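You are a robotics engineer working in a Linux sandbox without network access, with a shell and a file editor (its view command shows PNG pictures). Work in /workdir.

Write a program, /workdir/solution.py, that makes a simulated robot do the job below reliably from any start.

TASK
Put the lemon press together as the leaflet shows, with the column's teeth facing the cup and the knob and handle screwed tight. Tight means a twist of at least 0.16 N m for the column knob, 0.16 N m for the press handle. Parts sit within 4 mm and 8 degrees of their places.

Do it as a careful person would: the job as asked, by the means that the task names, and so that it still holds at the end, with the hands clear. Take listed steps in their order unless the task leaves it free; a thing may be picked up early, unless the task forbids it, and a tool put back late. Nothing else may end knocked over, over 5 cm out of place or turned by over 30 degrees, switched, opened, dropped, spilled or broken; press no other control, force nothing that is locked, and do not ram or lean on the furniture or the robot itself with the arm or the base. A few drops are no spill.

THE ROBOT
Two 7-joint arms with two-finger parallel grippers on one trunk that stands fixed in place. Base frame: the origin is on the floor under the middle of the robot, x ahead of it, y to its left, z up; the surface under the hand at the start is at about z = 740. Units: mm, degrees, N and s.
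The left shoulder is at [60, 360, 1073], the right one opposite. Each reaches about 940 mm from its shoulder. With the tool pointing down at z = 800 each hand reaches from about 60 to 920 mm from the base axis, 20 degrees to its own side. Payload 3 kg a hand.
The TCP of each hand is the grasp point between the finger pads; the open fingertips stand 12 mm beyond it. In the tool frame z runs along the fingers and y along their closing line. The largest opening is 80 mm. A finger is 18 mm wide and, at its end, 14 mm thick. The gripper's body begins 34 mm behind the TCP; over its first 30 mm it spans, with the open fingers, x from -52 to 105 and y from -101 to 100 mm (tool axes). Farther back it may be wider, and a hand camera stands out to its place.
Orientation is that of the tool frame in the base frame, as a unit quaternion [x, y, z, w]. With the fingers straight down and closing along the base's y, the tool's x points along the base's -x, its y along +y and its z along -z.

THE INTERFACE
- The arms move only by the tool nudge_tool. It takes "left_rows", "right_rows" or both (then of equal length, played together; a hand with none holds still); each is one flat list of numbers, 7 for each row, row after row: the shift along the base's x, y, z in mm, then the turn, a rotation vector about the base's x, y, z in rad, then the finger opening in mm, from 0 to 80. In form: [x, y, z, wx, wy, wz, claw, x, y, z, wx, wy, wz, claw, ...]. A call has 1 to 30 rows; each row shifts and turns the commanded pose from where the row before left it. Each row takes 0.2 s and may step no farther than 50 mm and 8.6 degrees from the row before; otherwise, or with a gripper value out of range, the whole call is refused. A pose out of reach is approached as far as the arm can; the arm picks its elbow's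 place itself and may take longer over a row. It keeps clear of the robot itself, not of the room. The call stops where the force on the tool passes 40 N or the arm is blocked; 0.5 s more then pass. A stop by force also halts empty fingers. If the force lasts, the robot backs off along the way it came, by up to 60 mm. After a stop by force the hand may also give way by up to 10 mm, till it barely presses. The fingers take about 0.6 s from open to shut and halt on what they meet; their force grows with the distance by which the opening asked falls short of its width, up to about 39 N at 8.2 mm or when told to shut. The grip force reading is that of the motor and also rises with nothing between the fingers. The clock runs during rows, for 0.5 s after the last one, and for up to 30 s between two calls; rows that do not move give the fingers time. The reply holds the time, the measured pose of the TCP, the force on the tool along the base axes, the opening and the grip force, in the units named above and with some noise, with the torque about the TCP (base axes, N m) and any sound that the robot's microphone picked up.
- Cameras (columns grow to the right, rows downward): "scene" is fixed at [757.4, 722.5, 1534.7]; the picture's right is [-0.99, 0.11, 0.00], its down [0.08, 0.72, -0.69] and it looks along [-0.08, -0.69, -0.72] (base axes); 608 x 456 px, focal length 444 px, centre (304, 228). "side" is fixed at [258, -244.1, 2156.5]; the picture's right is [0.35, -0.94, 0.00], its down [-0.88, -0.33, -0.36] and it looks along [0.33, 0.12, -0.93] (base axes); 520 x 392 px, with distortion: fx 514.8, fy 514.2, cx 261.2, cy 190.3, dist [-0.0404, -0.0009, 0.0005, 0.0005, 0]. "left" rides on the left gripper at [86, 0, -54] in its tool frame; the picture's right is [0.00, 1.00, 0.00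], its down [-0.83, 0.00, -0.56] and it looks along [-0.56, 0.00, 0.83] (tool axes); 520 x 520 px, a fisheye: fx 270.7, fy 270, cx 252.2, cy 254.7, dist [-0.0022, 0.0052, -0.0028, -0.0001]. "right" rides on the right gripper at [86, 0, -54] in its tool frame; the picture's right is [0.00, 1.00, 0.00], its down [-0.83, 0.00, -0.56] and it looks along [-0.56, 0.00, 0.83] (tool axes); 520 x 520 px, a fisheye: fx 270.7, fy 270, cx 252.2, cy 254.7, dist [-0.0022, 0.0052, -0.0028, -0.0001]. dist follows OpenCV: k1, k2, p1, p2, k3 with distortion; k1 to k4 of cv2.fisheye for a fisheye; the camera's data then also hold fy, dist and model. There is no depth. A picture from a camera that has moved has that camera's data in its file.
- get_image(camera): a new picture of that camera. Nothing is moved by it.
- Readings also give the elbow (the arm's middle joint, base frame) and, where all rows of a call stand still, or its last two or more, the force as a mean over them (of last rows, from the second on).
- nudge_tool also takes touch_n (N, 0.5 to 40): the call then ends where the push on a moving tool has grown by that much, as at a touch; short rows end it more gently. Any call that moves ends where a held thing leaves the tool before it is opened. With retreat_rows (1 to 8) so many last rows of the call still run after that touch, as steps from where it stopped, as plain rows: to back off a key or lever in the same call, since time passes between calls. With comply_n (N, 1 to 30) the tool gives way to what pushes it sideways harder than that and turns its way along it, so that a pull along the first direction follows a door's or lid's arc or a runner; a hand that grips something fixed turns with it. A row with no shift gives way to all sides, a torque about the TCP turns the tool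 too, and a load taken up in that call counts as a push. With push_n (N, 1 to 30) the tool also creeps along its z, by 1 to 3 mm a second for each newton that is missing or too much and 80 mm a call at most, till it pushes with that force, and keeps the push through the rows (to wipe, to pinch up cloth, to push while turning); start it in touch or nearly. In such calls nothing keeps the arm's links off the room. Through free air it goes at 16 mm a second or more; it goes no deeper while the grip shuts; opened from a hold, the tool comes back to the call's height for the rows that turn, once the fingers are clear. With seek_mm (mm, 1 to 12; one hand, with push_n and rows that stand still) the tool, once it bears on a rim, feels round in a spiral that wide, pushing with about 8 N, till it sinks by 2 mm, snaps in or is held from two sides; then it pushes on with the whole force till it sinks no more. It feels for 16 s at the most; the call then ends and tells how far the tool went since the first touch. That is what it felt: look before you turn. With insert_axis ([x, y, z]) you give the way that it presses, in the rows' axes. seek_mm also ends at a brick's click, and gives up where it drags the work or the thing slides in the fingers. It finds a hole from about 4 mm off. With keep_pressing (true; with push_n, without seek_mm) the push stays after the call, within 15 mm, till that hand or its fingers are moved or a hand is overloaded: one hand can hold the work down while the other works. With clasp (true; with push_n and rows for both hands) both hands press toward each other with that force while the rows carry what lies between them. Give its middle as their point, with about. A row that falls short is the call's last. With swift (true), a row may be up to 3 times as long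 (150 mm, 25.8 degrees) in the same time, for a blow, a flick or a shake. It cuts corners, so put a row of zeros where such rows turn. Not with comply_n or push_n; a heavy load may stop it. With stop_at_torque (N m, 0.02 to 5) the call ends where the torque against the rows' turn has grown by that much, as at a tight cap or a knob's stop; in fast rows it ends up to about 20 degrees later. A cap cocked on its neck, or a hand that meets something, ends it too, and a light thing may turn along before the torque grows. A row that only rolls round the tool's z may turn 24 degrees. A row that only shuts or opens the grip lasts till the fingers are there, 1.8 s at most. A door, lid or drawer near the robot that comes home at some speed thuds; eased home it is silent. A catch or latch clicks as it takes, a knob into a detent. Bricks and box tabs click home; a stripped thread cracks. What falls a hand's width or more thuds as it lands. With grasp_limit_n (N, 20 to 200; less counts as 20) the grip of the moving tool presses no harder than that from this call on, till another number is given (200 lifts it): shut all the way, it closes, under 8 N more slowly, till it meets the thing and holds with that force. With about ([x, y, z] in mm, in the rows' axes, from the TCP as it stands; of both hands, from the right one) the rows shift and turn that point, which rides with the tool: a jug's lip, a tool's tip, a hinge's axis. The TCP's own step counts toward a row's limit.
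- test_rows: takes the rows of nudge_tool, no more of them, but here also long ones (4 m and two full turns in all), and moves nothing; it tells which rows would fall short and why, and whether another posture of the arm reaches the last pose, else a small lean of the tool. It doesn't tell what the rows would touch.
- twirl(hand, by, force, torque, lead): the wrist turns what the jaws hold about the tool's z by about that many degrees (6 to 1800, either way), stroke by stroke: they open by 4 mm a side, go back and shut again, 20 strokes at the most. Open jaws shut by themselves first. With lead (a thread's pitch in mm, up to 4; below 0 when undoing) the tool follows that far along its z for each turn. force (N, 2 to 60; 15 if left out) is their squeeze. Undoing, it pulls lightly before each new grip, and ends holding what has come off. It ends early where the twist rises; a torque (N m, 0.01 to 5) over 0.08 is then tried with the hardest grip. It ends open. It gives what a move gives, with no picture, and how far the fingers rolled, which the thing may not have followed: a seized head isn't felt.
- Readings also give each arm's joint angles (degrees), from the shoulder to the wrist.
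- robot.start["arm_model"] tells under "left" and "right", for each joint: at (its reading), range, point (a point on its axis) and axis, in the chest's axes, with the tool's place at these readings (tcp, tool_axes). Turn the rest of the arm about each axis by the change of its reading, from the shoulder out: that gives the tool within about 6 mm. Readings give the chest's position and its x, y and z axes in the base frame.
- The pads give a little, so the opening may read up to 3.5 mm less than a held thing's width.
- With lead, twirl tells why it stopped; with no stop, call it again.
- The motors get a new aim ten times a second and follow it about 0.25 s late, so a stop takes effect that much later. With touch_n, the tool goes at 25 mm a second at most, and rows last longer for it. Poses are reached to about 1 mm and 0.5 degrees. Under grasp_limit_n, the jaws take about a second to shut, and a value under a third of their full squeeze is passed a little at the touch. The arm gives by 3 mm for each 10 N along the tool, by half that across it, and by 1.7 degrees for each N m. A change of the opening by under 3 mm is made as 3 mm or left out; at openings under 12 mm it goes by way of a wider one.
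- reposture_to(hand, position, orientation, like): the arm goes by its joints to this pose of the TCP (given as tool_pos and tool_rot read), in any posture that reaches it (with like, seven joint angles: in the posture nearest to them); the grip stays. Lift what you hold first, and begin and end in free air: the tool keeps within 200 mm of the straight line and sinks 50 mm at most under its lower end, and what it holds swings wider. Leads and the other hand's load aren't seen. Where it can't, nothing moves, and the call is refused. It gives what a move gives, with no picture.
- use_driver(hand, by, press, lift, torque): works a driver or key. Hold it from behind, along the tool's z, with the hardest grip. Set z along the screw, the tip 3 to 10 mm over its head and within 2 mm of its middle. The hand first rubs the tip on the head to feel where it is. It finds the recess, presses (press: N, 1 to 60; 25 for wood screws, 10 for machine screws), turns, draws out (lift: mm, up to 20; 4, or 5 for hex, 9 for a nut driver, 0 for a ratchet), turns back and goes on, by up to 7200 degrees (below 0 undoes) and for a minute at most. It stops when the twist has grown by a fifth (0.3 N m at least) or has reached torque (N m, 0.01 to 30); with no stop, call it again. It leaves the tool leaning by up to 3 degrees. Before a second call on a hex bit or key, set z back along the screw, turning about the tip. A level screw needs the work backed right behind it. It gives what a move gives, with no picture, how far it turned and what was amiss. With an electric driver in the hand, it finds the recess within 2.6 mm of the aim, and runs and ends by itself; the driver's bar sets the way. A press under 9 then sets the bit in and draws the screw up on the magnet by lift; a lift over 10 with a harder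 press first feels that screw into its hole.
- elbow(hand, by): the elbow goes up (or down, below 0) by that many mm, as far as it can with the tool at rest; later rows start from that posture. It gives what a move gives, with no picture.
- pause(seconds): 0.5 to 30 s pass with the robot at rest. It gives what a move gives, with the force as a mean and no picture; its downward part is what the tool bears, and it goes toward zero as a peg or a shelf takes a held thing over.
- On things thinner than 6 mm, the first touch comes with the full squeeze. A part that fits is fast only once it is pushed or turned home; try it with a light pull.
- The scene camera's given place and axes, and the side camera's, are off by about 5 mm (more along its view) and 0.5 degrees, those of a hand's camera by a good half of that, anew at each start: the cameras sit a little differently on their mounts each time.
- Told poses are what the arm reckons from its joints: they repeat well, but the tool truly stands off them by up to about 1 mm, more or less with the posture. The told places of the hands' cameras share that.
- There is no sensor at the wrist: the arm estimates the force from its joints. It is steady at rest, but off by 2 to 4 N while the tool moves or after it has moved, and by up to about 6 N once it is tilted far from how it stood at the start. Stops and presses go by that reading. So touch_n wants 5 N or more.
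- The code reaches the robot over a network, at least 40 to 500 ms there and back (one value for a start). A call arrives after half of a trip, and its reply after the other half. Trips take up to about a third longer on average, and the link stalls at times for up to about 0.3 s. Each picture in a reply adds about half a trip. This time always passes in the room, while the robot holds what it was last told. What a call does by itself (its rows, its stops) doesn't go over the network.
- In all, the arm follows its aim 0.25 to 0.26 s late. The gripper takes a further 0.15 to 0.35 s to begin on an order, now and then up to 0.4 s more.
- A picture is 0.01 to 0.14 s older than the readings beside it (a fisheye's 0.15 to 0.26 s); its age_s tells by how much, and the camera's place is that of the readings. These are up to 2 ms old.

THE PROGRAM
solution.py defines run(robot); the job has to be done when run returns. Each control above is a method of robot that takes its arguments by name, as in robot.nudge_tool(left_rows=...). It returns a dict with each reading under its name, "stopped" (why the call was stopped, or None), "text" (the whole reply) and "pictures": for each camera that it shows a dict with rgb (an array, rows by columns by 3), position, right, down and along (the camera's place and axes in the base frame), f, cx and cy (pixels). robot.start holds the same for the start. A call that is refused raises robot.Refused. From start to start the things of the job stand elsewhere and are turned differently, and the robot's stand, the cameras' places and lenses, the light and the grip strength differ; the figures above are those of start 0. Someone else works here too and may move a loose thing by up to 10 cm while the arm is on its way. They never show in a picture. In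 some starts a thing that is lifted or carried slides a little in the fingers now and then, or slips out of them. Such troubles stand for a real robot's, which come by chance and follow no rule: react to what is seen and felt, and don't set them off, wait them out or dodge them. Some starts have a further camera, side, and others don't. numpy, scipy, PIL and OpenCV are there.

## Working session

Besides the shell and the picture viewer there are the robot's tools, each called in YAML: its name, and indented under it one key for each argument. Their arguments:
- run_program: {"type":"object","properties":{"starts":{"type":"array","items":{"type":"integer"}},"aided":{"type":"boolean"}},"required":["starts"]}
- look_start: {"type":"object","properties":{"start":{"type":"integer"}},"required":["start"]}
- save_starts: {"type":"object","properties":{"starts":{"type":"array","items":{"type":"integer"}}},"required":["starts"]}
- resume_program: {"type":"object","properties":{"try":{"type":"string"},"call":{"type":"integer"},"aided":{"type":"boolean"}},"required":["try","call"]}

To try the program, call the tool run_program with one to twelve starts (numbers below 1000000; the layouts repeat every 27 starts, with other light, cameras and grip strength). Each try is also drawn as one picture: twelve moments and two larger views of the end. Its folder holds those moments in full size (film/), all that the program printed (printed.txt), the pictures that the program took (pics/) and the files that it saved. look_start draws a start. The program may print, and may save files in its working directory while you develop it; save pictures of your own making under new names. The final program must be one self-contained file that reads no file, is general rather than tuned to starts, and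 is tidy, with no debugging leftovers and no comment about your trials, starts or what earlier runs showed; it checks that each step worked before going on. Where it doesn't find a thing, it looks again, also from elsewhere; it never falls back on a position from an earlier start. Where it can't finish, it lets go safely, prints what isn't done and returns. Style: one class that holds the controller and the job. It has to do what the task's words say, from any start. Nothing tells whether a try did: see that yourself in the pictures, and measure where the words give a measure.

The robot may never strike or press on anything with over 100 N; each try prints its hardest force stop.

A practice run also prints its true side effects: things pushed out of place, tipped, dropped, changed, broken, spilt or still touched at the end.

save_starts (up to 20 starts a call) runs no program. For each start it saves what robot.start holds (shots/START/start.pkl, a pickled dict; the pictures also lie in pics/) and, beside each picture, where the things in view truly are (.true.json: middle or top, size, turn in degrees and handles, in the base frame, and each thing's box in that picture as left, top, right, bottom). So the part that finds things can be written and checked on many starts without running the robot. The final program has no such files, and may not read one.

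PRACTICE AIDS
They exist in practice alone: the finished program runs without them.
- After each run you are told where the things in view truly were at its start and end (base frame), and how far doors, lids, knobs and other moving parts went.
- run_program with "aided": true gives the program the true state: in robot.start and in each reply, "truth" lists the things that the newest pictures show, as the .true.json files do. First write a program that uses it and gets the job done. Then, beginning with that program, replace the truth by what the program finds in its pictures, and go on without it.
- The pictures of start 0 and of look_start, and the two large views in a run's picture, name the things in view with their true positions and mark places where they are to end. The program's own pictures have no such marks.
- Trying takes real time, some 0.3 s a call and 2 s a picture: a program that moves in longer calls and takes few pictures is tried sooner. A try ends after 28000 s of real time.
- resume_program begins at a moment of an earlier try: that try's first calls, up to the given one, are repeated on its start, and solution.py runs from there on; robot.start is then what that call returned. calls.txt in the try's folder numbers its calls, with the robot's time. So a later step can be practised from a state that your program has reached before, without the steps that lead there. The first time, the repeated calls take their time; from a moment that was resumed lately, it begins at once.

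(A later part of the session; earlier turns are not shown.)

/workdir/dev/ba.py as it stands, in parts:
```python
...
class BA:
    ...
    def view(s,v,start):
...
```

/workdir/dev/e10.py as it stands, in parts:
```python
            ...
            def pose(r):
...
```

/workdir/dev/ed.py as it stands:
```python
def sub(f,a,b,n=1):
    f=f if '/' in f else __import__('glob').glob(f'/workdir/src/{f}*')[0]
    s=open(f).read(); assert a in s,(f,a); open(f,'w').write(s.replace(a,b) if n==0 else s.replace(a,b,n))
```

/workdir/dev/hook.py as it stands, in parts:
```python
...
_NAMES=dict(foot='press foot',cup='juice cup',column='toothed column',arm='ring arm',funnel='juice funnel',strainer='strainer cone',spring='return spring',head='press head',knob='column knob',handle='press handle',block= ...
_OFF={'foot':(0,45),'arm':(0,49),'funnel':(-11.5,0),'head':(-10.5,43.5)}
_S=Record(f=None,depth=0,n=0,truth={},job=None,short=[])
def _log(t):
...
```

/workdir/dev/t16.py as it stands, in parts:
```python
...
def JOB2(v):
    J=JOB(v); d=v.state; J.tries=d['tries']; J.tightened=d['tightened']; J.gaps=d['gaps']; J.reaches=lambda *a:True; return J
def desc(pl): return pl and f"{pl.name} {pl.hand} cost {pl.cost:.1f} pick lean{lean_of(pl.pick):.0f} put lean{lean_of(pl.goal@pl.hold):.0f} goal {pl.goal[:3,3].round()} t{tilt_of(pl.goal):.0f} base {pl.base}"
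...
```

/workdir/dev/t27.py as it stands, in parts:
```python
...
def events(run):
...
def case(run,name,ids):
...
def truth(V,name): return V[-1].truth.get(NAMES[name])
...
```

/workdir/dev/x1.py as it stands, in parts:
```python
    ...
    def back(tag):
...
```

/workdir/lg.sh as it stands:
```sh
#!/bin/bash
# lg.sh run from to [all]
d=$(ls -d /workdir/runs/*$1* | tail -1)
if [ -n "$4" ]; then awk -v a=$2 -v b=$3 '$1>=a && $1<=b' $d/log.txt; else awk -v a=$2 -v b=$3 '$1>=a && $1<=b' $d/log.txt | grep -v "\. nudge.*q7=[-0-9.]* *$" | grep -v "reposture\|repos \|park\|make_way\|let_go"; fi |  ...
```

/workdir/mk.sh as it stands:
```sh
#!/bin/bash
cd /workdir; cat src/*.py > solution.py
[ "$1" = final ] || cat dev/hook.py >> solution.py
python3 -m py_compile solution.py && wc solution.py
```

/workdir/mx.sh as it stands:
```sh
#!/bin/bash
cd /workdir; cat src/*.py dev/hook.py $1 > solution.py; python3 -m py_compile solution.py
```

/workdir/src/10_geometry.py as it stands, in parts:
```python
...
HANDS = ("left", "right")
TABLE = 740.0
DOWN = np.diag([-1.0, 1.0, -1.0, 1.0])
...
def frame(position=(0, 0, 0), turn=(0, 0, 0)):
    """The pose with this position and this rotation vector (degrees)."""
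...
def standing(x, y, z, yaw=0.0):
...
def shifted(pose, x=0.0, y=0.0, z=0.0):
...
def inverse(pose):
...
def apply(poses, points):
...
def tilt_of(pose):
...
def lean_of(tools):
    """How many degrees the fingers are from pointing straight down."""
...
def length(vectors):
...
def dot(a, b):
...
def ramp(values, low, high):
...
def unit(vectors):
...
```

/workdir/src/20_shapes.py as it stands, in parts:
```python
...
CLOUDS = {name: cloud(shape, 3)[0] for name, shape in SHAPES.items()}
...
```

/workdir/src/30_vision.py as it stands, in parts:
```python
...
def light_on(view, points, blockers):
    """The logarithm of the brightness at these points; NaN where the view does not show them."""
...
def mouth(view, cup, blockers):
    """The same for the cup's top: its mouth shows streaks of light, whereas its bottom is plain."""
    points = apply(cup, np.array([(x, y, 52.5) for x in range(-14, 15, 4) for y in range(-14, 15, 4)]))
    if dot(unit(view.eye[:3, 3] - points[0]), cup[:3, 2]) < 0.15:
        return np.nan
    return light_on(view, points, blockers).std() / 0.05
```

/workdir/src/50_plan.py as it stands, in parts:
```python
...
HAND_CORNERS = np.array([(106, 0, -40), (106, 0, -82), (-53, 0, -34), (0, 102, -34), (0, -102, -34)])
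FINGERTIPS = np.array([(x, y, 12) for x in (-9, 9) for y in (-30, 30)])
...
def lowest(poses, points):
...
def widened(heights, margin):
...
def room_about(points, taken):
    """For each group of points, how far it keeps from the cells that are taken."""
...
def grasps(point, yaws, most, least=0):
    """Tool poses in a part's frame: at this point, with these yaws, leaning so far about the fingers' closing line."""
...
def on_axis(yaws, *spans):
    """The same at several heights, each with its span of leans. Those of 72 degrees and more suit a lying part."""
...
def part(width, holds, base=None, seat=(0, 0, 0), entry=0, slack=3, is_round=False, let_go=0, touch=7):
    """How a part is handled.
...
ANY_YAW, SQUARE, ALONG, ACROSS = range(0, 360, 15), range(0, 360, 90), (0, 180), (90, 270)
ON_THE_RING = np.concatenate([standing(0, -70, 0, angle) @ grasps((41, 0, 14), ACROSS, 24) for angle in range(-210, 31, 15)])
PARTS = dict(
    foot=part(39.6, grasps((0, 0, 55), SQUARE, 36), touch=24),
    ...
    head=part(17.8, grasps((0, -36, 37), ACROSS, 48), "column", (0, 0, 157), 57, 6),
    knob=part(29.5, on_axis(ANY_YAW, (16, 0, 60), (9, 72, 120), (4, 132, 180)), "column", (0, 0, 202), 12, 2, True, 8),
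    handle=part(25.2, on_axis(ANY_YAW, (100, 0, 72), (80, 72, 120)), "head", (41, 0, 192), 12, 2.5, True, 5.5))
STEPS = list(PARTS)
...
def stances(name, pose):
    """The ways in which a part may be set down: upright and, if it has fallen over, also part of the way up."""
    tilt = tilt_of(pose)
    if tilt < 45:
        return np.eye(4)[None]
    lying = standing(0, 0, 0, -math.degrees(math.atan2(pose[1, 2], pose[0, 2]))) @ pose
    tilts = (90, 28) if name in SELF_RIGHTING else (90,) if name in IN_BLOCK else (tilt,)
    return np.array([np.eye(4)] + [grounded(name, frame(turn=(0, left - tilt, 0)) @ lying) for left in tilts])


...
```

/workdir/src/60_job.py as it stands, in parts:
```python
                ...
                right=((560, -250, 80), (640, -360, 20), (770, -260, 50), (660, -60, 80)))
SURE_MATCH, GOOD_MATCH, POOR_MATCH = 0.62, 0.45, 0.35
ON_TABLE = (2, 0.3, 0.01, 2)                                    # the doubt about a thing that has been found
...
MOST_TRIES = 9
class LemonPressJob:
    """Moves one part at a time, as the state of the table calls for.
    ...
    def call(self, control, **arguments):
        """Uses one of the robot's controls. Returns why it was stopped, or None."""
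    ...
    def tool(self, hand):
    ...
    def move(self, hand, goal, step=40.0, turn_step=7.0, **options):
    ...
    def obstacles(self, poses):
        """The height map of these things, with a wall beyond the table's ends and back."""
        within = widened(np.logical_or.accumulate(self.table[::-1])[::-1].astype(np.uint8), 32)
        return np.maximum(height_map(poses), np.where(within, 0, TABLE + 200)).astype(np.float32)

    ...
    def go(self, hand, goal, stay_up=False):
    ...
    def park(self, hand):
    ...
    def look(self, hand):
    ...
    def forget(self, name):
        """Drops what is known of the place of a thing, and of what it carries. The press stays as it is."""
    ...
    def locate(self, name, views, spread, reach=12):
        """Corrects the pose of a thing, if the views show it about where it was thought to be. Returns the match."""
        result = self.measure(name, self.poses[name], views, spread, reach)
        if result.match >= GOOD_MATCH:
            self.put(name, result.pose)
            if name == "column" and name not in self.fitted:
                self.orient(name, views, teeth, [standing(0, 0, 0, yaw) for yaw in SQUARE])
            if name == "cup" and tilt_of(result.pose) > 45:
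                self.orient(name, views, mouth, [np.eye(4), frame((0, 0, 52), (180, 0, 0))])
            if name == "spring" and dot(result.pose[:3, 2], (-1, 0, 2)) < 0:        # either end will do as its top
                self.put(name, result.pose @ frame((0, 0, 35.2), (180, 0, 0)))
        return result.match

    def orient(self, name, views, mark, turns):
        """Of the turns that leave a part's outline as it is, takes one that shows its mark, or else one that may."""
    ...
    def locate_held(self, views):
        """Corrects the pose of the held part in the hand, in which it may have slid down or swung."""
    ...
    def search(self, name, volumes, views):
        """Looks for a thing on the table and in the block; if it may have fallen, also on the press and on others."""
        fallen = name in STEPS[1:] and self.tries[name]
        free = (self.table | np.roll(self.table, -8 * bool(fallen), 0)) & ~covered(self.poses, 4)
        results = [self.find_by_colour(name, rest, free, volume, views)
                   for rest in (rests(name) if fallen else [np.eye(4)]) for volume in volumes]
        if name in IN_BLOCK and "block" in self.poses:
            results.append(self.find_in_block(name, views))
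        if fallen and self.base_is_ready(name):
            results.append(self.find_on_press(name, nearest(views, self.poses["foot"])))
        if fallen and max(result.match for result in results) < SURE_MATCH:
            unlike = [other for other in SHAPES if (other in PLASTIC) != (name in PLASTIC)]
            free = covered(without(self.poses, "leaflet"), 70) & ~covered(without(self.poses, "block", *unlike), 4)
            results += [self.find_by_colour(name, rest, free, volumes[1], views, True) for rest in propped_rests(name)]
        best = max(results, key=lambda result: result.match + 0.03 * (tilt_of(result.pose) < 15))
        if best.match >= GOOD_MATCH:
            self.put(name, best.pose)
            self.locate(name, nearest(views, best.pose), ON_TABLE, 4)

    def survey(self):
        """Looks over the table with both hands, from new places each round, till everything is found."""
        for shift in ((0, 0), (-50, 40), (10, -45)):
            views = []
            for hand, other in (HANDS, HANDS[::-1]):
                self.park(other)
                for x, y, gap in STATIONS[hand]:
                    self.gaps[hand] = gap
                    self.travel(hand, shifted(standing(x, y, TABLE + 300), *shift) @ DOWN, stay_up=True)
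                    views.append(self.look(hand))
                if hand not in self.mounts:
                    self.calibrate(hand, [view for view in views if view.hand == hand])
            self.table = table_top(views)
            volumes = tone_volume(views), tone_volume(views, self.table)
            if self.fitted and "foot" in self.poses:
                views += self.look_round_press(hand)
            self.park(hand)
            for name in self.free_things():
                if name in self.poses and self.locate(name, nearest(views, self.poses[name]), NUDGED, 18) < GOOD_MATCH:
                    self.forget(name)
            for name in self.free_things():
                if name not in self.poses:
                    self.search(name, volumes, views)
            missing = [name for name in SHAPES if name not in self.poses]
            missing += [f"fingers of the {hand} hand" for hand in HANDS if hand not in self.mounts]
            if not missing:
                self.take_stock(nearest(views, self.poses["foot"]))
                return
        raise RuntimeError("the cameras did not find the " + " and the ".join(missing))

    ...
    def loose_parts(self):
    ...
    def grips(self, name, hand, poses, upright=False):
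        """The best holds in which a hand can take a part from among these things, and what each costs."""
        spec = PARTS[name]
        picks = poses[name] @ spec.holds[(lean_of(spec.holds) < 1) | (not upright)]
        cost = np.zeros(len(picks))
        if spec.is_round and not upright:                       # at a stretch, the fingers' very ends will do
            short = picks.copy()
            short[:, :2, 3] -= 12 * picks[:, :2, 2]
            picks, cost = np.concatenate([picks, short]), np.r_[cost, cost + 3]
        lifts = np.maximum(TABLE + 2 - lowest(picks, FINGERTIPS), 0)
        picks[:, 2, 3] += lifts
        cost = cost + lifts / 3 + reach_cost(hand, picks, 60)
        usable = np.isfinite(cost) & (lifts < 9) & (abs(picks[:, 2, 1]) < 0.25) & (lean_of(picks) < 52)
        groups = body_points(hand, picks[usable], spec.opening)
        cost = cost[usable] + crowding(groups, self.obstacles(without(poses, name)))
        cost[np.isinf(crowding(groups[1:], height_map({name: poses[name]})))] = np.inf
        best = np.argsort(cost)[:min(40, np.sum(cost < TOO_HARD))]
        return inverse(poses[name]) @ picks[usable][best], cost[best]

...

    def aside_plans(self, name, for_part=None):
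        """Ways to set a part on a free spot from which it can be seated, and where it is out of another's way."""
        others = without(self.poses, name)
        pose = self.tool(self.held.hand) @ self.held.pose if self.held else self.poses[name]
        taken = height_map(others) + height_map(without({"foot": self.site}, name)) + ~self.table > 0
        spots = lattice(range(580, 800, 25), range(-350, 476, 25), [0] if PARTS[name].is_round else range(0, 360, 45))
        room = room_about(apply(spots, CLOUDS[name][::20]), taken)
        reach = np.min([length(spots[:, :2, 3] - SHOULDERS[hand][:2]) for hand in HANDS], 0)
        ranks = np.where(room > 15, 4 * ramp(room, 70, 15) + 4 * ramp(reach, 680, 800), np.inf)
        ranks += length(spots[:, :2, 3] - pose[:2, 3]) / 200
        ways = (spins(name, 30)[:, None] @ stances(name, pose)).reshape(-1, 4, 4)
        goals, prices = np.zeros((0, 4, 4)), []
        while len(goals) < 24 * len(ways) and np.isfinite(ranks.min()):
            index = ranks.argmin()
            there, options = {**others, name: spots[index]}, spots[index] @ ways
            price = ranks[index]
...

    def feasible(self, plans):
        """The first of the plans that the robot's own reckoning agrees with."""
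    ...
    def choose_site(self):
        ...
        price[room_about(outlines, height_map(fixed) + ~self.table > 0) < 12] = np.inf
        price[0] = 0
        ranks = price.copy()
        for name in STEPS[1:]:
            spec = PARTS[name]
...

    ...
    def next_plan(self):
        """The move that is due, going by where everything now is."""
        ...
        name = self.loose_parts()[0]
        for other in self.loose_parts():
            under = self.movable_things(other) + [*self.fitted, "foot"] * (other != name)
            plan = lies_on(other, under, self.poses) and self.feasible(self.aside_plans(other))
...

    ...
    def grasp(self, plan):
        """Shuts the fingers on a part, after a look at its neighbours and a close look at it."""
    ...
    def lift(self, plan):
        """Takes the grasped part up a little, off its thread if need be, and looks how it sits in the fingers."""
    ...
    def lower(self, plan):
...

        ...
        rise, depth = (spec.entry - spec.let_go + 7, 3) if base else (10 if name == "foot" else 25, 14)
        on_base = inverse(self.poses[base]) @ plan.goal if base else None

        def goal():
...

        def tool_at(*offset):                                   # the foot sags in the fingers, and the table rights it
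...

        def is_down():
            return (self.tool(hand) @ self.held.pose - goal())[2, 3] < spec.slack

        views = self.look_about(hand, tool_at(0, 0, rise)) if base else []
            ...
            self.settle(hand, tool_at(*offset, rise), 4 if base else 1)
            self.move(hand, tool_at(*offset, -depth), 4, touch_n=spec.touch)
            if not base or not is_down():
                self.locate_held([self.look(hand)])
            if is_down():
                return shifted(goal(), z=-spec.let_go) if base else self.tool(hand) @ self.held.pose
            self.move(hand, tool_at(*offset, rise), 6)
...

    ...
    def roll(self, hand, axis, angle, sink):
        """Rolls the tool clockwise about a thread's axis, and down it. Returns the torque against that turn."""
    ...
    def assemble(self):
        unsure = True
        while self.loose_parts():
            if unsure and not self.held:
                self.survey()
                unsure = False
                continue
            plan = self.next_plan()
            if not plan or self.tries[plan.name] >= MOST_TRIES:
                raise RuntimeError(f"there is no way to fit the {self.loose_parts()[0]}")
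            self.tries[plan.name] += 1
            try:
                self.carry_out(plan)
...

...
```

View /workdir/v.png

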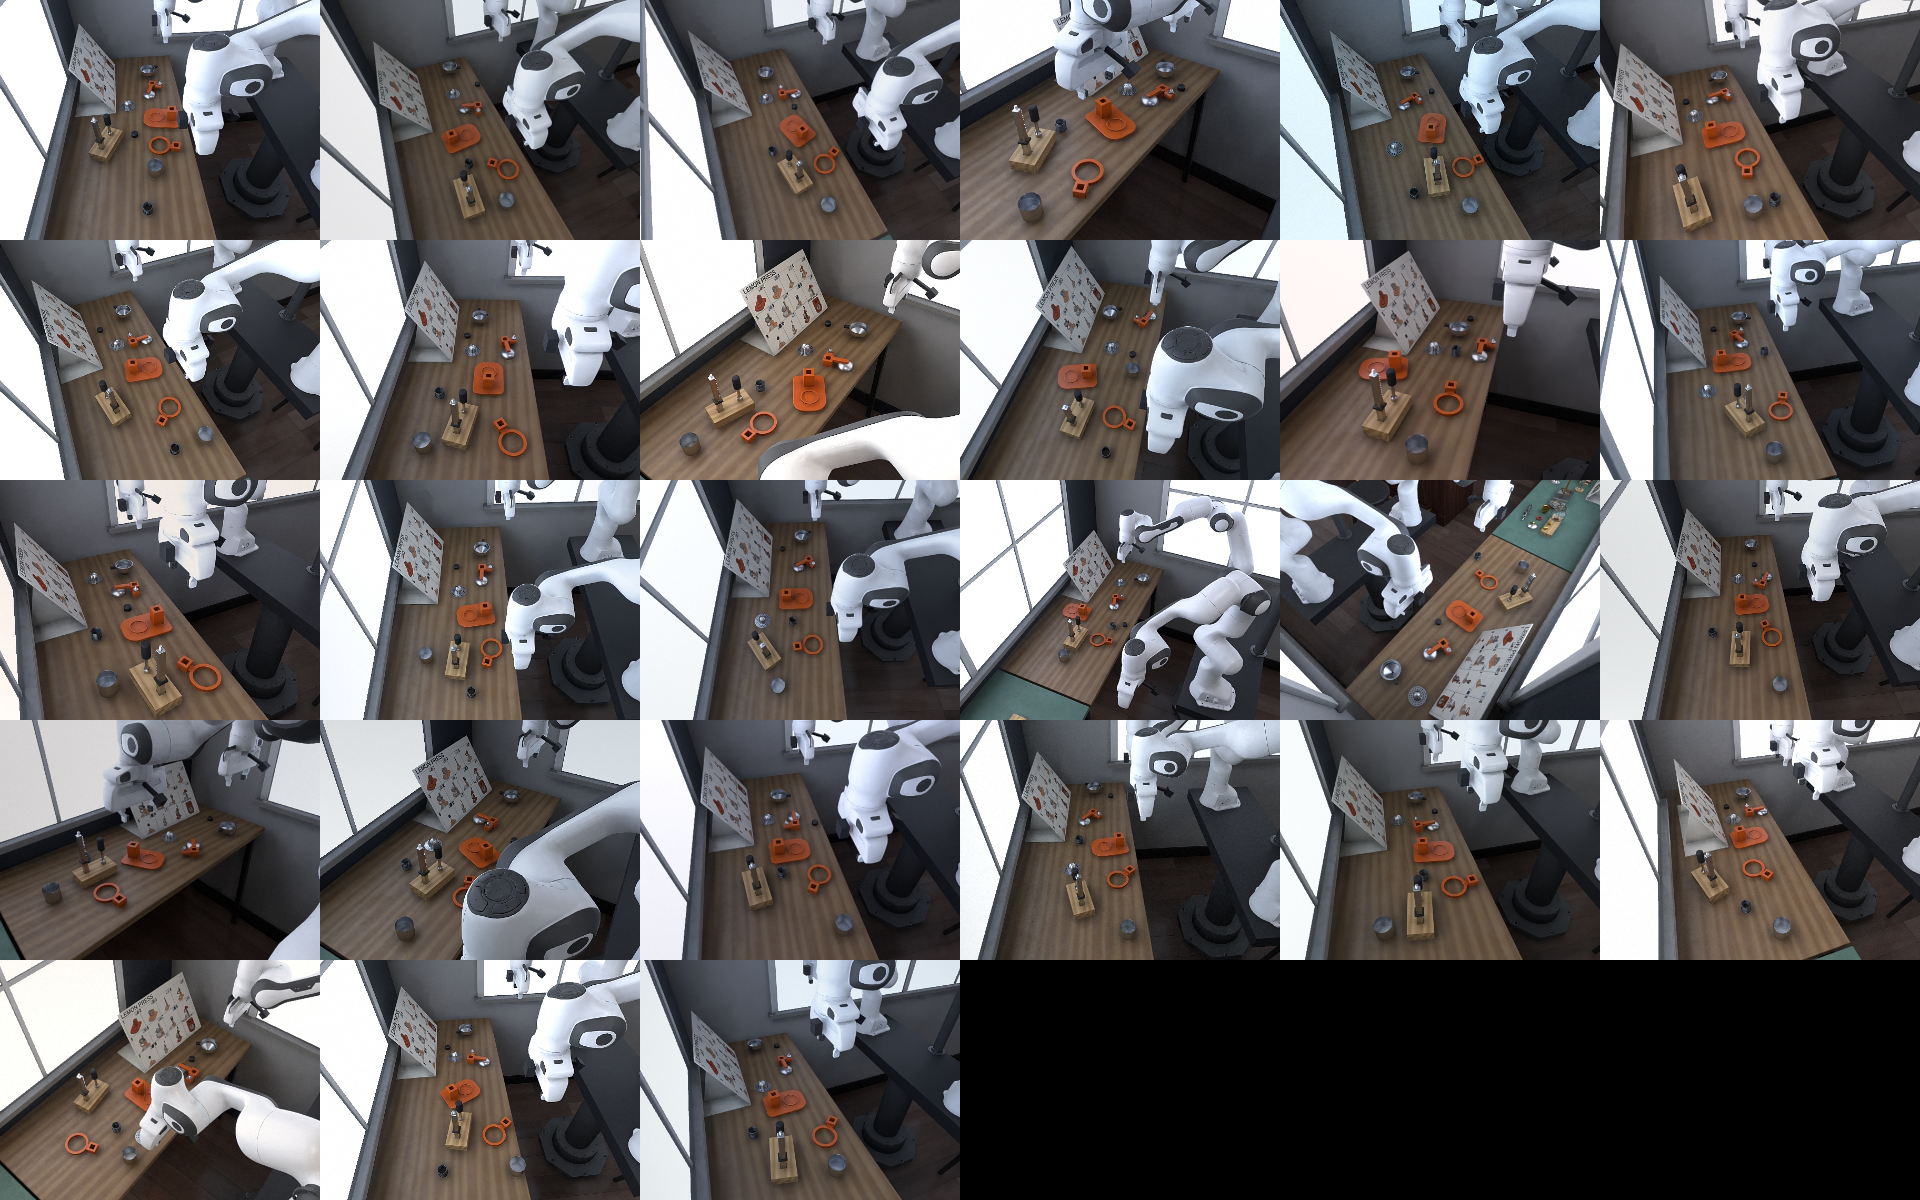

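```bash
cd /workdir && W=250 ./lg.sh 041_start68 30 62 all | grep -v "  fit\| fit m\|park\|repos" | sed 's/the force on the tool passed/F>/; s/q7=[-0-9.]*//' | cut -c1-210
```

```text
 30 96.0 . nudge l (781.4,67.8,796.0 y0.1 t11.7) g61.9/0 F[1.7, 0.6, 0.2] T[-0.04, 0.18, -0.06]  
 31 98.0 . nudge l (781.6,68.1,795.5 y0.2 t11.7) g40.0/39 F[5.2, 1.3, -0.2] T[0.54, 0.18, 0.42]  
 31 98.0 < grasp = None 
 31 98.0 > lift <foot left cost 0.6 goal(700.0,44.0,740.0 y-100.0 t0.0) hold(0.0,0.0,55.0 y90.0 t12.0)>
 32 99.8 . nudge l (781.9,68.5,811.8 y0.1 t11.9) g40.0/39 F[0.6, 0.9, -17.9] T[0.17, -0.16, -0.09]  
 33 99.8 locate_held [v33] = None inhand [ 3.8 -0.3 55.6] world(789.6,68.2,756.6 y-90.4 t7.8) ERR(0.2,0.6,1.0 y-0) truetilt 8 z738.0
 33 99.8 < lift = None 
 33 99.8 > lower <foot left cost 0.6 goal(700.0,44.0,740.0 y-100.0 t0.0) hold(0.0,0.0,55.0 y90.0 t12.0)>
 34 102.4 . nudge l (781.1,68.1,831.2 y0.1 t12.1) g40.0/39 F[1.4, 1.1, -18.8] T[-0.03, -0.19, -0.02]  
 35 105.1 . nudge l (700.3,42.8,831.4 y-9.7 t11.5) g40.0/39 F[2.1, -0.1, -17.4] T[0.1, 0.03, 0.05]  
 36 106.6 . nudge l (700.2,43.7,817.4 y-10.1 t11.1) g40.0/39 F[4.3, 1.5, -10.3] T[-0.04, 0.56, 0.02]  
 37 106.6 locate_held [v37] = None inhand [ 1.5 -0.1 57.4] world(709.6,41.9,760.8 y-100.4 t9.4) ERR(0.1,0.0,1.5 y-0) truetilt 10 z738.0
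 38 109.0 . nudge l (698.6,44.0,812.0 y-10.8 t9.1) g40.0/39 F[2.3, 1.2, -15.5] T[0.16, 0.28, -0.13]  STOP row 3 (left hand): F> its limit at 40 N (the readings are from after the stop); the commanded pose is no
 39 110.9 . pause l (699.6,44.3,812.8 y-10.6 t9.5) g40.0/39 F[1.2, -0.3, -17.9] T[0.11, 0.04, -0.05]  {'seconds': 1} 
 40 112.5 . nudge l (699.8,44.3,811.7 y-10.4 t8.6) g40.0/39 F[1.7, -1.3, -15.3] T[0.1, 0.09, 0.11]  {'touch_n': 24} STOP row 3 (left hand): TOUCH
 41 114.4 . pause l (699.1,43.7,812.7 y-10.6 t9.5) g40.0/39 F[3.4, 0.4, -12.2] T[0.08, 0.61, -0.1]  {'seconds': 1} 
 42 114.4 locate_held [v42] = None inhand [ 2.7 -0.2 58.6] world(705.9,42.2,754.4 y-101.0 t6.8) ERR(-0.1,-0.4,1.0 y0) truetilt 7 z738.0
 43 116.9 . nudge l (698.6,44.1,811.3 y-10.0 t8.2) g40.0/39 F[2.7, 0.0, -15.4] T[0.12, 0.25, 0.03]  STOP row 3 (left hand): F> its limit at 40 N (the readings are from after the stop); the commanded pose is now
 44 118.7 . pause l (698.9,44.4,811.8 y-10.1 t8.4) g40.0/39 F[1.5, 0.1, -17.4] T[0.12, 0.01, 0.04]  {'seconds': 1} 
 45 120.2 . nudge l (699.4,44.3,824.8 y-10.1 t8.9) g40.0/38 F[1.0, 0.2, -19.2] T[-0.06, -0.26, 0.12]  
 46 121.5 . nudge l (700.5,44.1,832.6 y-9.9 t12.2) g40.0/39 F[-0.1, 0.3, -21.4] T[-0.07, -0.43, -0.02]  
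 47 123.0 . nudge l (698.6,43.9,818.2 y-9.8 t9.7) g40.0/39 F[-1.7, 1.5, -15.7] T[0.17, 0.19, 0.05]  
 48 123.0 locate_held [v48] = None inhand [ 2.4 -0.3 64.1] world(706.8,42.2,754.6 y-100.1 t7.1) ERR(-0.6,0.9,0.4 y-0) truetilt 7 z738.0
 49 125.9 . nudge l (698.9,43.6,816.2 y-10.5 t8.2) g40.0/39 F[2.1, 0.2, -16.9] T[-0.11, 0.17, 0.02]  STOP row 3 (left hand): F> its limit at 40 N (the readings are from after the stop); the commanded pose is no
 50 127.8 . pause l (699.2,43.6,816.7 y-10.5 t8.3) g40.0/39 F[1.5, 1.0, -18.0] T[-0.1, 0.06, -0.05]  {'seconds': 1} 
 51 129.2 . nudge l (699.1,43.4,816.3 y-10.2 t7.0) g39.9/39 F[4.3, -1.4, -16.1] T[0.19, 0.01, 0.09]  {'touch_n': 24} STOP row 3 (left hand): F> its limit at 40 N (the readings are from after the stop); the comm
 52 131.0 . pause l (699.4,43.5,816.4 y-10.3 t6.8) g39.9/38 F[0.9, 0.9, -14.4] T[0.14, 0.41, 0.18]  {'seconds': 1} 
 53 131.0 locate_held [v53] = None inhand [ 2.1 -0.3 66.1] world(705.0,42.2,750.5 y-100.7 t4.8) ERR(0.0,0.1,1.8 y-1) truetilt 5 z738.0
 54 133.4 . nudge l (699.9,43.5,816.1 y-10.2 t8.1) g39.9/39 F[0.6, -1.9, -13.0] T[0.36, 0.49, 0.31]  STOP row 3 (left hand): F> its limit at 40 N (the readings are from after the stop); the commanded pose is no
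 55 135.3 . pause l (700.4,43.6,815.8 y-10.1 t8.3) g40.0/39 F[2.4, -0.7, -13.4] T[-0.1, 0.62, 0.09]  {'seconds': 1} 
 56 136.9 . nudge l (701.0,42.9,832.1 y-10.4 t9.1) g40.0/39 F[1.6, -0.1, -20.2] T[-0.04, -0.31, 0.0]  
 57 138.1 . nudge l (701.0,44.0,840.5 y-10.3 t12.1) g39.9/39 F[3.0, -0.2, -19.5] T[0.2, -0.07, -0.04]  
 58 139.8 . nudge l (700.6,43.7,819.2 y-10.0 t9.3) g40.0/39 F[1.7, 2.1, -13.7] T[-0.17, 0.43, -0.15]  STOP row 4 (left hand): F> its limit at 40 N (the readings are from after the stop); the commanded pose is n
 59 141.7 . pause l (700.6,43.6,819.1 y-10.0 t9.3) g40.0/39 F[1.7, 1.6, -14.5] T[-0.14, 0.42, -0.13]  {'seconds': 1} 
 60 143.2 . nudge l (700.7,43.7,837.0 y-9.9 t10.1) g39.9/39 F[3.0, 1.6, -19.3] T[-0.05, 0.0, -0.02]  
 61 144.5 . nudge l (699.5,44.3,842.4 y-9.9 t12.7) g39.9/39 F[1.9, -1.0, -20.3] T[0.13, -0.19, 0.06]  
 62 146.1 . nudge l (701.5,43.7,819.6 y-10.3 t10.3) g39.4/37 F[4.6, 0.4, -5.0] T[0.16, 1.24, -0.12]  
```

```bash
cd /workdir/dev && cat > t40.py <<'E'
import glob,re
out=[]
for f in sorted(glob.glob('/workdir/runs/03[6-9]*/log.txt')+glob.glob('/workdir/runs/04*/log.txt')):
    L=open(f).read()
    for m in re.finditer(r'> lift <foot .*?hold\([^y]*y([-\d.]+) t([\d.]+)\)>\n(.*?)(< lower|!!)',L,re.S):
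        b=m.group(3); h=re.findall(r'inhand \[ *([-\d.]+) +([-\d.]+) +([-\d.]+) *\] world\([^t]*t([\d.]+)',b)
        out.append((abs(round(float(m.group(1))))%180,round(float(m.group(2))),f.split('/')[-2][-2:],'stops',b.count('passed its limit'),'touches',b.count('touch_n'),'z',[round(float(x[2])) for x in h[:1]+h[-1:]],'tilt',[round(float(x[3])) for x in h][:3],m.group(4)))
for o in sorted(out): print(*o)
E
python3 t40.py
```

```text
0 0 31 stops 0 touches 1 z [55, 55] tilt [0, 1, 1] < lower
0 0 31 stops 0 touches 1 z [56, 56] tilt [0, 0] < lower
0 0 34 stops 0 touches 1 z [56, 56] tilt [0, 1, 0] < lower
0 0 49 stops 0 touches 1 z [55, 56] tilt [0, 1, 0] < lower
0 0 56 stops 0 touches 1 z [55, 55] tilt [1, 1, 0] < lower
0 0 58 stops 0 touches 1 z [55, 56] tilt [0, 0, 1] < lower
0 0 60 stops 0 touches 1 z [55, 55] tilt [1, 1, 0] < lower
0 0 61 stops 0 touches 1 z [55, 56] tilt [1, 1, 0] < lower
0 0 62 stops 0 touches 1 z [55, 54] tilt [0, 1, 1] < lower
0 0 66 stops 0 touches 0 z [] tilt [] !!
0 0 67 stops 0 touches 1 z [56, 56] tilt [0, 0, 0] < lower
0 36 64 stops 0 touches 1 z [44, 53] tilt [1, 1, 1] < lower
90 0 27 stops 0 touches 1 z [56, 62] tilt [2, 2, 0] < lower
90 0 27 stops 1 touches 1 z [55, 60] tilt [2, 6] < lower
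90 0 44 stops 2 touches 1 z [56, 66] tilt [1, 3, 1] < lower
90 0 45 stops 0 touches 1 z [56, 57] tilt [4, 5, 1] < lower
90 0 46 stops 0 touches 1 z [56, 57] tilt [2, 2, 0] < lower
90 0 54 stops 0 touches 1 z [55, 58] tilt [2, 6, 0] < lower
90 0 57 stops 0 touches 0 z [56, 56] tilt [3] !!
90 0 66 stops 0 touches 1 z [55, 56] tilt [1, 1, 1] < lower
90 0 71 stops 1 touches 1 z [56, 61] tilt [2, 6, 0] < lower
90 12 36 stops 0 touches 1 z [52, 52] tilt [10, 7, 4] !!
90 12 47 stops 3 touches 1 z [54, 58] tilt [7, 9, 0] < lower
90 12 51 stops 2 touches 1 z [55, 57] tilt [10, 10, 0] < lower
90 12 53 stops 5 touches 3 z [56, 66] tilt [8, 9, 5] < lower
90 12 55 stops 2 touches 2 z [55, 66] tilt [8, 7, 6] < lower
90 12 59 stops 1 touches 1 z [55, 63] tilt [3, 8, 0] < lower
90 12 63 stops 0 touches 1 z [54, 60] tilt [6, 8, 0] < lower
90 12 68 stops 6 touches 3 z [56, 68] tilt [8, 9, 7] < lower
90 12 70 stops 4 touches 2 z [56, 66] tilt [7, 8, 5] < lower
90 24 38 stops 0 touches 2 z [53, 59] tilt [9, 9, 2] < lower
90 24 52 stops 0 touches 1 z [55, 57] tilt [9, 8, 0] < lower
90 24 65 stops 0 touches 1 z [55, 56] tilt [10, 9, 0] < lower
90 36 69 stops 1 touches 1 z [42, 56] tilt [7, 1, 0] < lower
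```

```bash
cd /workdir/dev && export OMP_NUM_THREADS=1; python3 - <<'E'
from ed import sub
sub('30','''    return light_on(view, points, blockers).std() / 0.05
''','''    return light_on(view, points, blockers).std() / 0.05


def bore(view, knob, blockers):
    """The same for the knob's underside, which has a black hole in its middle."""
    points = apply(knob, np.array([(r * x, r * y, -0.5) for r in (1.5, 8) for x, y in ((1, 0), (0, 1), (-1, 0), (0, -1))]))
    if dot(unit(view.eye[:3, 3] - points[0]), -knob[:3, 2]) < 0.3:
        return np.nan
    light = light_on(view, points, blockers)
    return (light[4:].min() - light[:4].min()) / 0.2
''')
sub('60','''            if name == "spring" and dot(''','''            if name == "knob":
                self.orient(name, views, bore, [np.eye(4), frame((0, 0, 20), (180, 0, 0))])
            if name == "spring" and dot(''')
sub('50','''    knob=part(29.5, on_axis(ANY_YAW, (16, 0, 60), (9, 72, 120), (4, 132, 180)), "column", (0, 0, 202), 12, 2, True, 8),''',
'''    knob=part(29.5, ON_THE_KNOB, "column", (0, 0, 202), 12, 2, True, 8),''')
sub('50','''PARTS = dict(''','''ON_THE_KNOB = np.concatenate([on_axis(ANY_YAW, (16, 0, 60), (9, 72, 120)),
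                              grasps((0, 0, 8), ANY_YAW, 152, 152) @ frame((0, 0, -7))])
PARTS = dict(''')
sub('50','tilts = (90, 28) if','tilts = (105, 90, 28) if')
sub('60','''        """The height map of these things, with a wall beyond the table's ends and back."""
        within = widened(np.logical_or.accumulate(self.table[::-1])[::-1].astype(np.uint8), 32)
''','''        """The height map of these things, with a wall behind the table, at its right and a little way to its left."""
        within = np.logical_or.accumulate((self.table | np.roll(self.table, 22, 1))[::-1])[::-1]
        within = widened(within.astype(np.uint8), 32)
''')
sub('60','''        if spec.is_round and not upright:  ''','''        if name == "foot":                                      # it sags, unless the fingers close along its length
            cost += 5 * abs(spec.holds[:, 0, 1])
        if spec.is_round and not upright:  ''')
sub('60','''        ranks += length(spots[:, :2, 3] - pose[:2, 3]) / 200
''','''        ranks += length(spots[:, :2, 3] - pose[:2, 3]) / 200 + self.edge_cost(spots[:, None, :3, 3])
''')
sub('60','''    def aside_plans(''','''    def edge_cost(self, points):
        """A cost for working near the table's edge, where what falls may be lost."""
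        return 3 * ramp(room_about(points, ~self.table), 170, 60)

    def aside_plans(''')
sub('60','''        price[0] = 0
''','''        price[0] = 0
        price += self.edge_cost(apply(sites, np.array([(0, 0, 0), (41, 0, 0)])))
''')
sub('60','''        for other in self.loose_parts():
            under =''','''        for other in sorted(self.loose_parts(), key=lambda other: -lowest(self.poses[other], CLOUDS[other])):
            under =''')
sub('60','''        fallen = name in STEPS[1:] and self.tries[name]
        free = (self.table | np.roll(self.table, -8 * bool(fallen), 0))''','''        fallen = name in STEPS[1:] and bool(self.failures)
        free = (self.table | np.roll(self.table, -8 * fallen, 0))''')
sub('60','''    def survey(self):''','''    def survey(self, first_round=0):''')
sub('60','''        for shift in ((0, 0), (-50, 40), (10, -45)):''','''        for shift in SHIFTS[first_round:]:''')
sub('60','''SURE_MATCH, GOOD''','''SHIFTS = ((0, 0), (-50, 40), (10, -45))                         # of all stations, round by round
SURE_MATCH, GOOD''')
sub('60','''        unsure = True
        while self.loose_parts():
            if unsure and not self.held:
                self.survey()
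                unsure = False
                continue
            plan = self.next_plan()
            if not plan or self.tries[plan.name] >= MOST_TRIES:
                raise RuntimeError(f"there is no way to fit the {self.loose_parts()[0]}")
            self.tries[plan.name] += 1
''','''        unsure, dead_ends = True, 0
        while self.loose_parts():
            if unsure and not self.held:
                self.survey(dead_ends)
                unsure = False
                continue
            plan = self.next_plan()
            dead_ends = 0 if plan else dead_ends + 1
            if dead_ends == len(SHIFTS) or plan and self.tries[plan.name] >= MOST_TRIES:
                raise RuntimeError(f"there is no way to fit the {self.loose_parts()[0]}")
            if not plan:                                        # the part may have been seen wrongly
                self.forget(self.loose_parts()[0])
                unsure = True
                continue
            self.tries[plan.name] += 1
''')
sub('60','''        def is_down():
            return (self.tool(hand) @ self.held.pose - goal())[2, 3] < spec.slack
''','''        def height():
            return (self.tool(hand) @ self.held.pose - goal())[2, 3]
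''')
sub('60','''            self.move(hand, tool_at(*offset, -depth), 4, touch_n=spec.touch)
            if not base or not is_down():
                self.locate_held([self.look(hand)])
            if is_down():
                return''','''            for harder in (0, 3, 6):                            # a part that is well in but binds is not drawn back
                self.move(hand, tool_at(*offset, -depth), 4, touch_n=spec.touch + harder)
                if not base or height() > spec.slack:
                    self.locate_held([self.look(hand)])
                if not spec.slack < height() < entered:
                    break
            if height() < max(spec.slack, entered):
                return''')
sub('60','''        on_base = inverse''','''        entered = rise - 16 if base else 0
        on_base = inverse''')
s=open('t16.py').read().replace("J.reaches=","J.failures=[Record(name='',hand='')]; J.reaches="); open('t16.py','w').write(s)
E
../mk.sh; python3 t27.py 041_start68 040_start56:knob 041_start61 040_start58:funnel
```

```text
 1629 10314 87418 solution.py
041_start68 knob@433 true [751.0, -54.0, 750.0] t0 | 17s best 0.84 m0.84 err 2 t2 -> knob right cost 6.9 pick lean2 put lean1 goal [704.  45. 950.] t1 base column
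040_start56 knob@454 true [629.0, -98.0, 750.0] t180 | 19s best 0.90 m0.90 err 1 t179 -> None
041_start61 column@191 true [812.0, 521.0, 753.0] t93 | 47s best 0.73 m0.72 err 1 t93 -> column left cost 7.8 pick lean3 put lean96 goal [701.  22. 753.] t0 base foot
040_start58 funnel@260 true [580.0, -310.0, 759.0] t46 | 94s best 0.72 m0.67 err 10 t44 -> None
```

View /workdir/v.png

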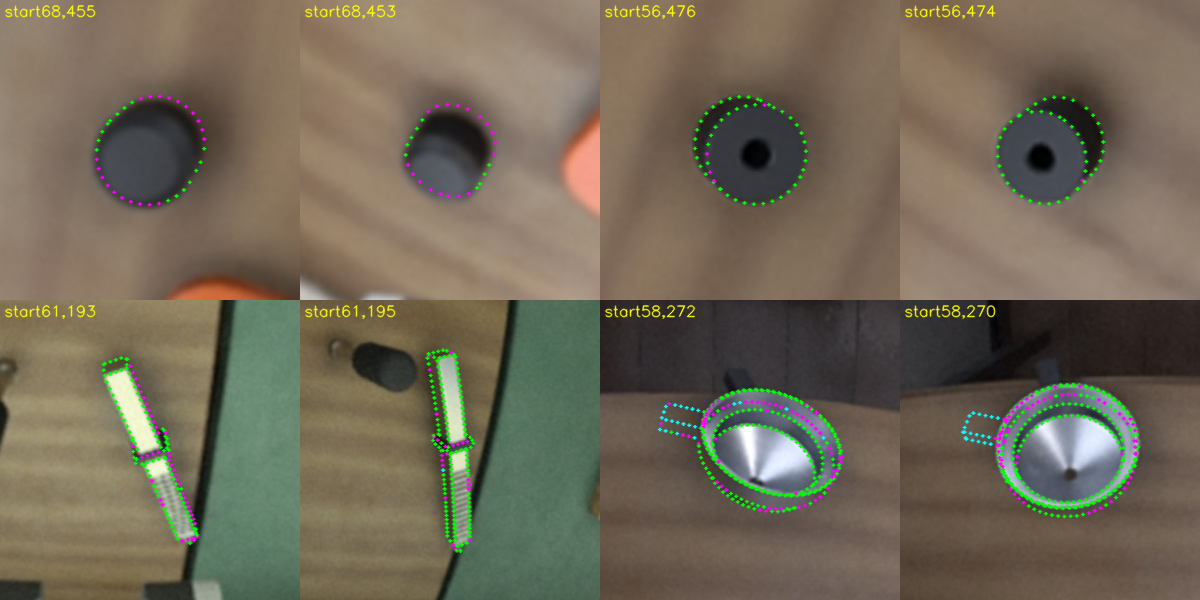

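```bash
cd /workdir/dev && export OMP_NUM_THREADS=1; cat x3.py; cat > t41.py <<'E'
from t27 import *
run,name='040_start56','knob'
ids=[i for n,i in events(run) if n==name][-1]
V,J=case(run,name,ids); p=standing(629.1,-98.4,760)@frame(turn=(180,0,0)); J.poses[name]=p
for lean in (152,-152):
    PARTS[name].holds=np.array([standing(0,0,8,yaw)@DOWN@frame(turn=(0,lean,0))@frame((0,0,-7)) for yaw in ANY_YAW])
    print(lean,[J.grips(name,h,J.poses)[1][:3] for h in HANDS],(lowest(p@PARTS[name].holds,HAND_CORNERS)-TABLE)[0], desc(J.feasible(J.aside_plans(name))))
    for s in stances(name,p):
        t=shifted(s,z=TABLE)@PARTS[name].holds; k=lean_of(t).argmin(); print('  ',round(tilt_of(s)),lean_of(t)[k],lowest(t,HAND_CORNERS)[k]-TABLE,lowest(t,FINGERTIPS)[k]-TABLE)
E
python3 t41.py
```

```text
# ===== recovery drill: open the fingers on purpose during a carry
_DROP={}
def PREP(J):
    r=np.random.default_rng(int(abs(sum(J.robot.start['left_tool_pos'])*10+J.robot.start['pictures']['left']['rgb'].sum())))
    for n in r.choice(STEPS[1:],_NDROP,replace=False): _DROP[str(n)]=r.uniform(1,19)
    print('drill',{k:round(v) for k,v in _DROP.items()})
_NDROP=3
_follow=LemonPressJob.follow
def _f(self,hand,way,**o):
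    h=self.held
    if h and h.name in _DROP and not o and self.gaps[hand]==0 and _tb.extract_stack()[-3].name not in('roll',):
        k=int(_DROP[h.name]/0.2)
        if k>=len(way)+3: _DROP[h.name]-=0.2*(len(way)+3)
        else:
            del _DROP[h.name]; way=list(way[:min(k+4,27)]); g=min(80,self.readings[hand+'_finger_gap']+12)
            rows=np.array(rows_along(way+[way[-1]]*4,0.0)).reshape(-1,7); rows[max(len(way)-3,0):,6]=g
            self.call('nudge_tool',**{hand+'_rows':rows.ravel().tolist()})
            t=_tp(self.tool(hand)); _log(f'DRILL {h.name} {t}'); _S.short.append(f'DRILL {h.name}@{_S.n}')
            self.set_gap(hand,0)
            return self.move(hand,way[-1])
    return _follow(self,hand,way,**o)
LemonPressJob.follow=_f
152 [array([0.86, 1.45, 2.38]), array([0.7, 0.7, 0.7])] 3.7345512090651027 knob right cost 50.1 pick lean28 put lean47 goal [ 639. -300.  758.] t105 base None
   0 152.0 -53.082844134868196 8.189493899221702
   105 47.0 4.773588674122379 5.581226982490989
   90 62.0 -12.651750847060498 4.602251350581241
   28 124.00000000000004 -53.72564941448718 8.474877337588964
-152 [array([0.7, 0.7, 0.7]), array([0.74, 1.05, 1.4 ])] 23.3188584795638 None
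   0 152.0 -120.34632141974885 8.189493899221702
   105 47.0 -29.896167351318695 5.581226982490989
   90 62.0 -56.631143891868305 4.602251350581241
   28 124.00000000000004 -124.50590012650036 8.474877337588964
```

```bash
cd /workdir/dev && export OMP_NUM_THREADS=1; python3 - <<'E'
from ed import sub
sub('50','grasps((0, 0, 8), ANY_YAW, 152, 152) @ frame((0, 0, -7))','grasps((0, 0, 8), ANY_YAW, 0) @ frame(turn=(0, 152, 0)) @ frame((0, 0, -7))')
E
cat > x5.py <<'E'

# ===== drill: drop the flat parts during a carry, several times, and note how they land
def _drill(J):
    r=np.random.default_rng(int(J.robot.start['pictures']['left']['rgb'].sum()))
    J.survey(); J.site=J.poses['foot']
    for rep in range(3):
        did=0
        for n in ('funnel','strainer','head','arm'):
            if n not in J.poses or tilt_of(J.poses[n])>15: continue
            plan=J.feasible(J.aside_plans(n))
            if not plan: continue
            try:
                J.grasp(plan); J.lift(plan); hand=plan.hand
                put=plan.goal@inverse(J.held.pose); J.go(hand,shifted(put,z=60+(0 if rep==0 else r.uniform(0,110))),stay_up=False)
                a=r.uniform(0,6.28); d=np.array([np.cos(a),np.sin(a),0])*18; g=min(80,J.readings[hand+'_finger_gap']+12)
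                J.go(hand,shifted(J.tool(hand),*(-4*d)),stay_up=True)
                h=lowest(J.tool(hand)@J.held.pose,CLOUDS[n])-TABLE; J.held=None
                J.call('nudge_tool',**{hand+'_rows':[float(x) for k in range(7) for x in [*d,0,0,0,g if k>1 else 0]]})
                J.gaps[hand]=g; J.call('pause',seconds=2); J.look(hand); t=_S.truth[_NAMES[n]]
                print(f"{n} h{h:.0f} -> t{t['tilt']} z{t['foot_top_z'][0]-740:.0f} off{length(t['centre'][:2]-plan.goal[:2,3]):.0f} @{_S.n}",end='; '); _log(f'!! the {n} slipped (drill)'); did+=1
                J.failures.append(Record(name='',hand='')); J.park(hand)
                if t['tilt']<5 and abs(t['foot_top_z'][0]-740)<2:
                    J.put(n,standing(*t['centre'][:2],740,t['yaw'])@frame((*_OFF.get(n,(0,0)),0)))
                else: J.survey()
            except InterruptedError as e: print(e); J.failures.append(plan); J.park(plan.hand); J.survey()
    raise RuntimeError('drill over')
LemonPressJob.assemble=_drill
E
cd .. && ./mx.sh dev/x5.py
```

```text
(no output)
```

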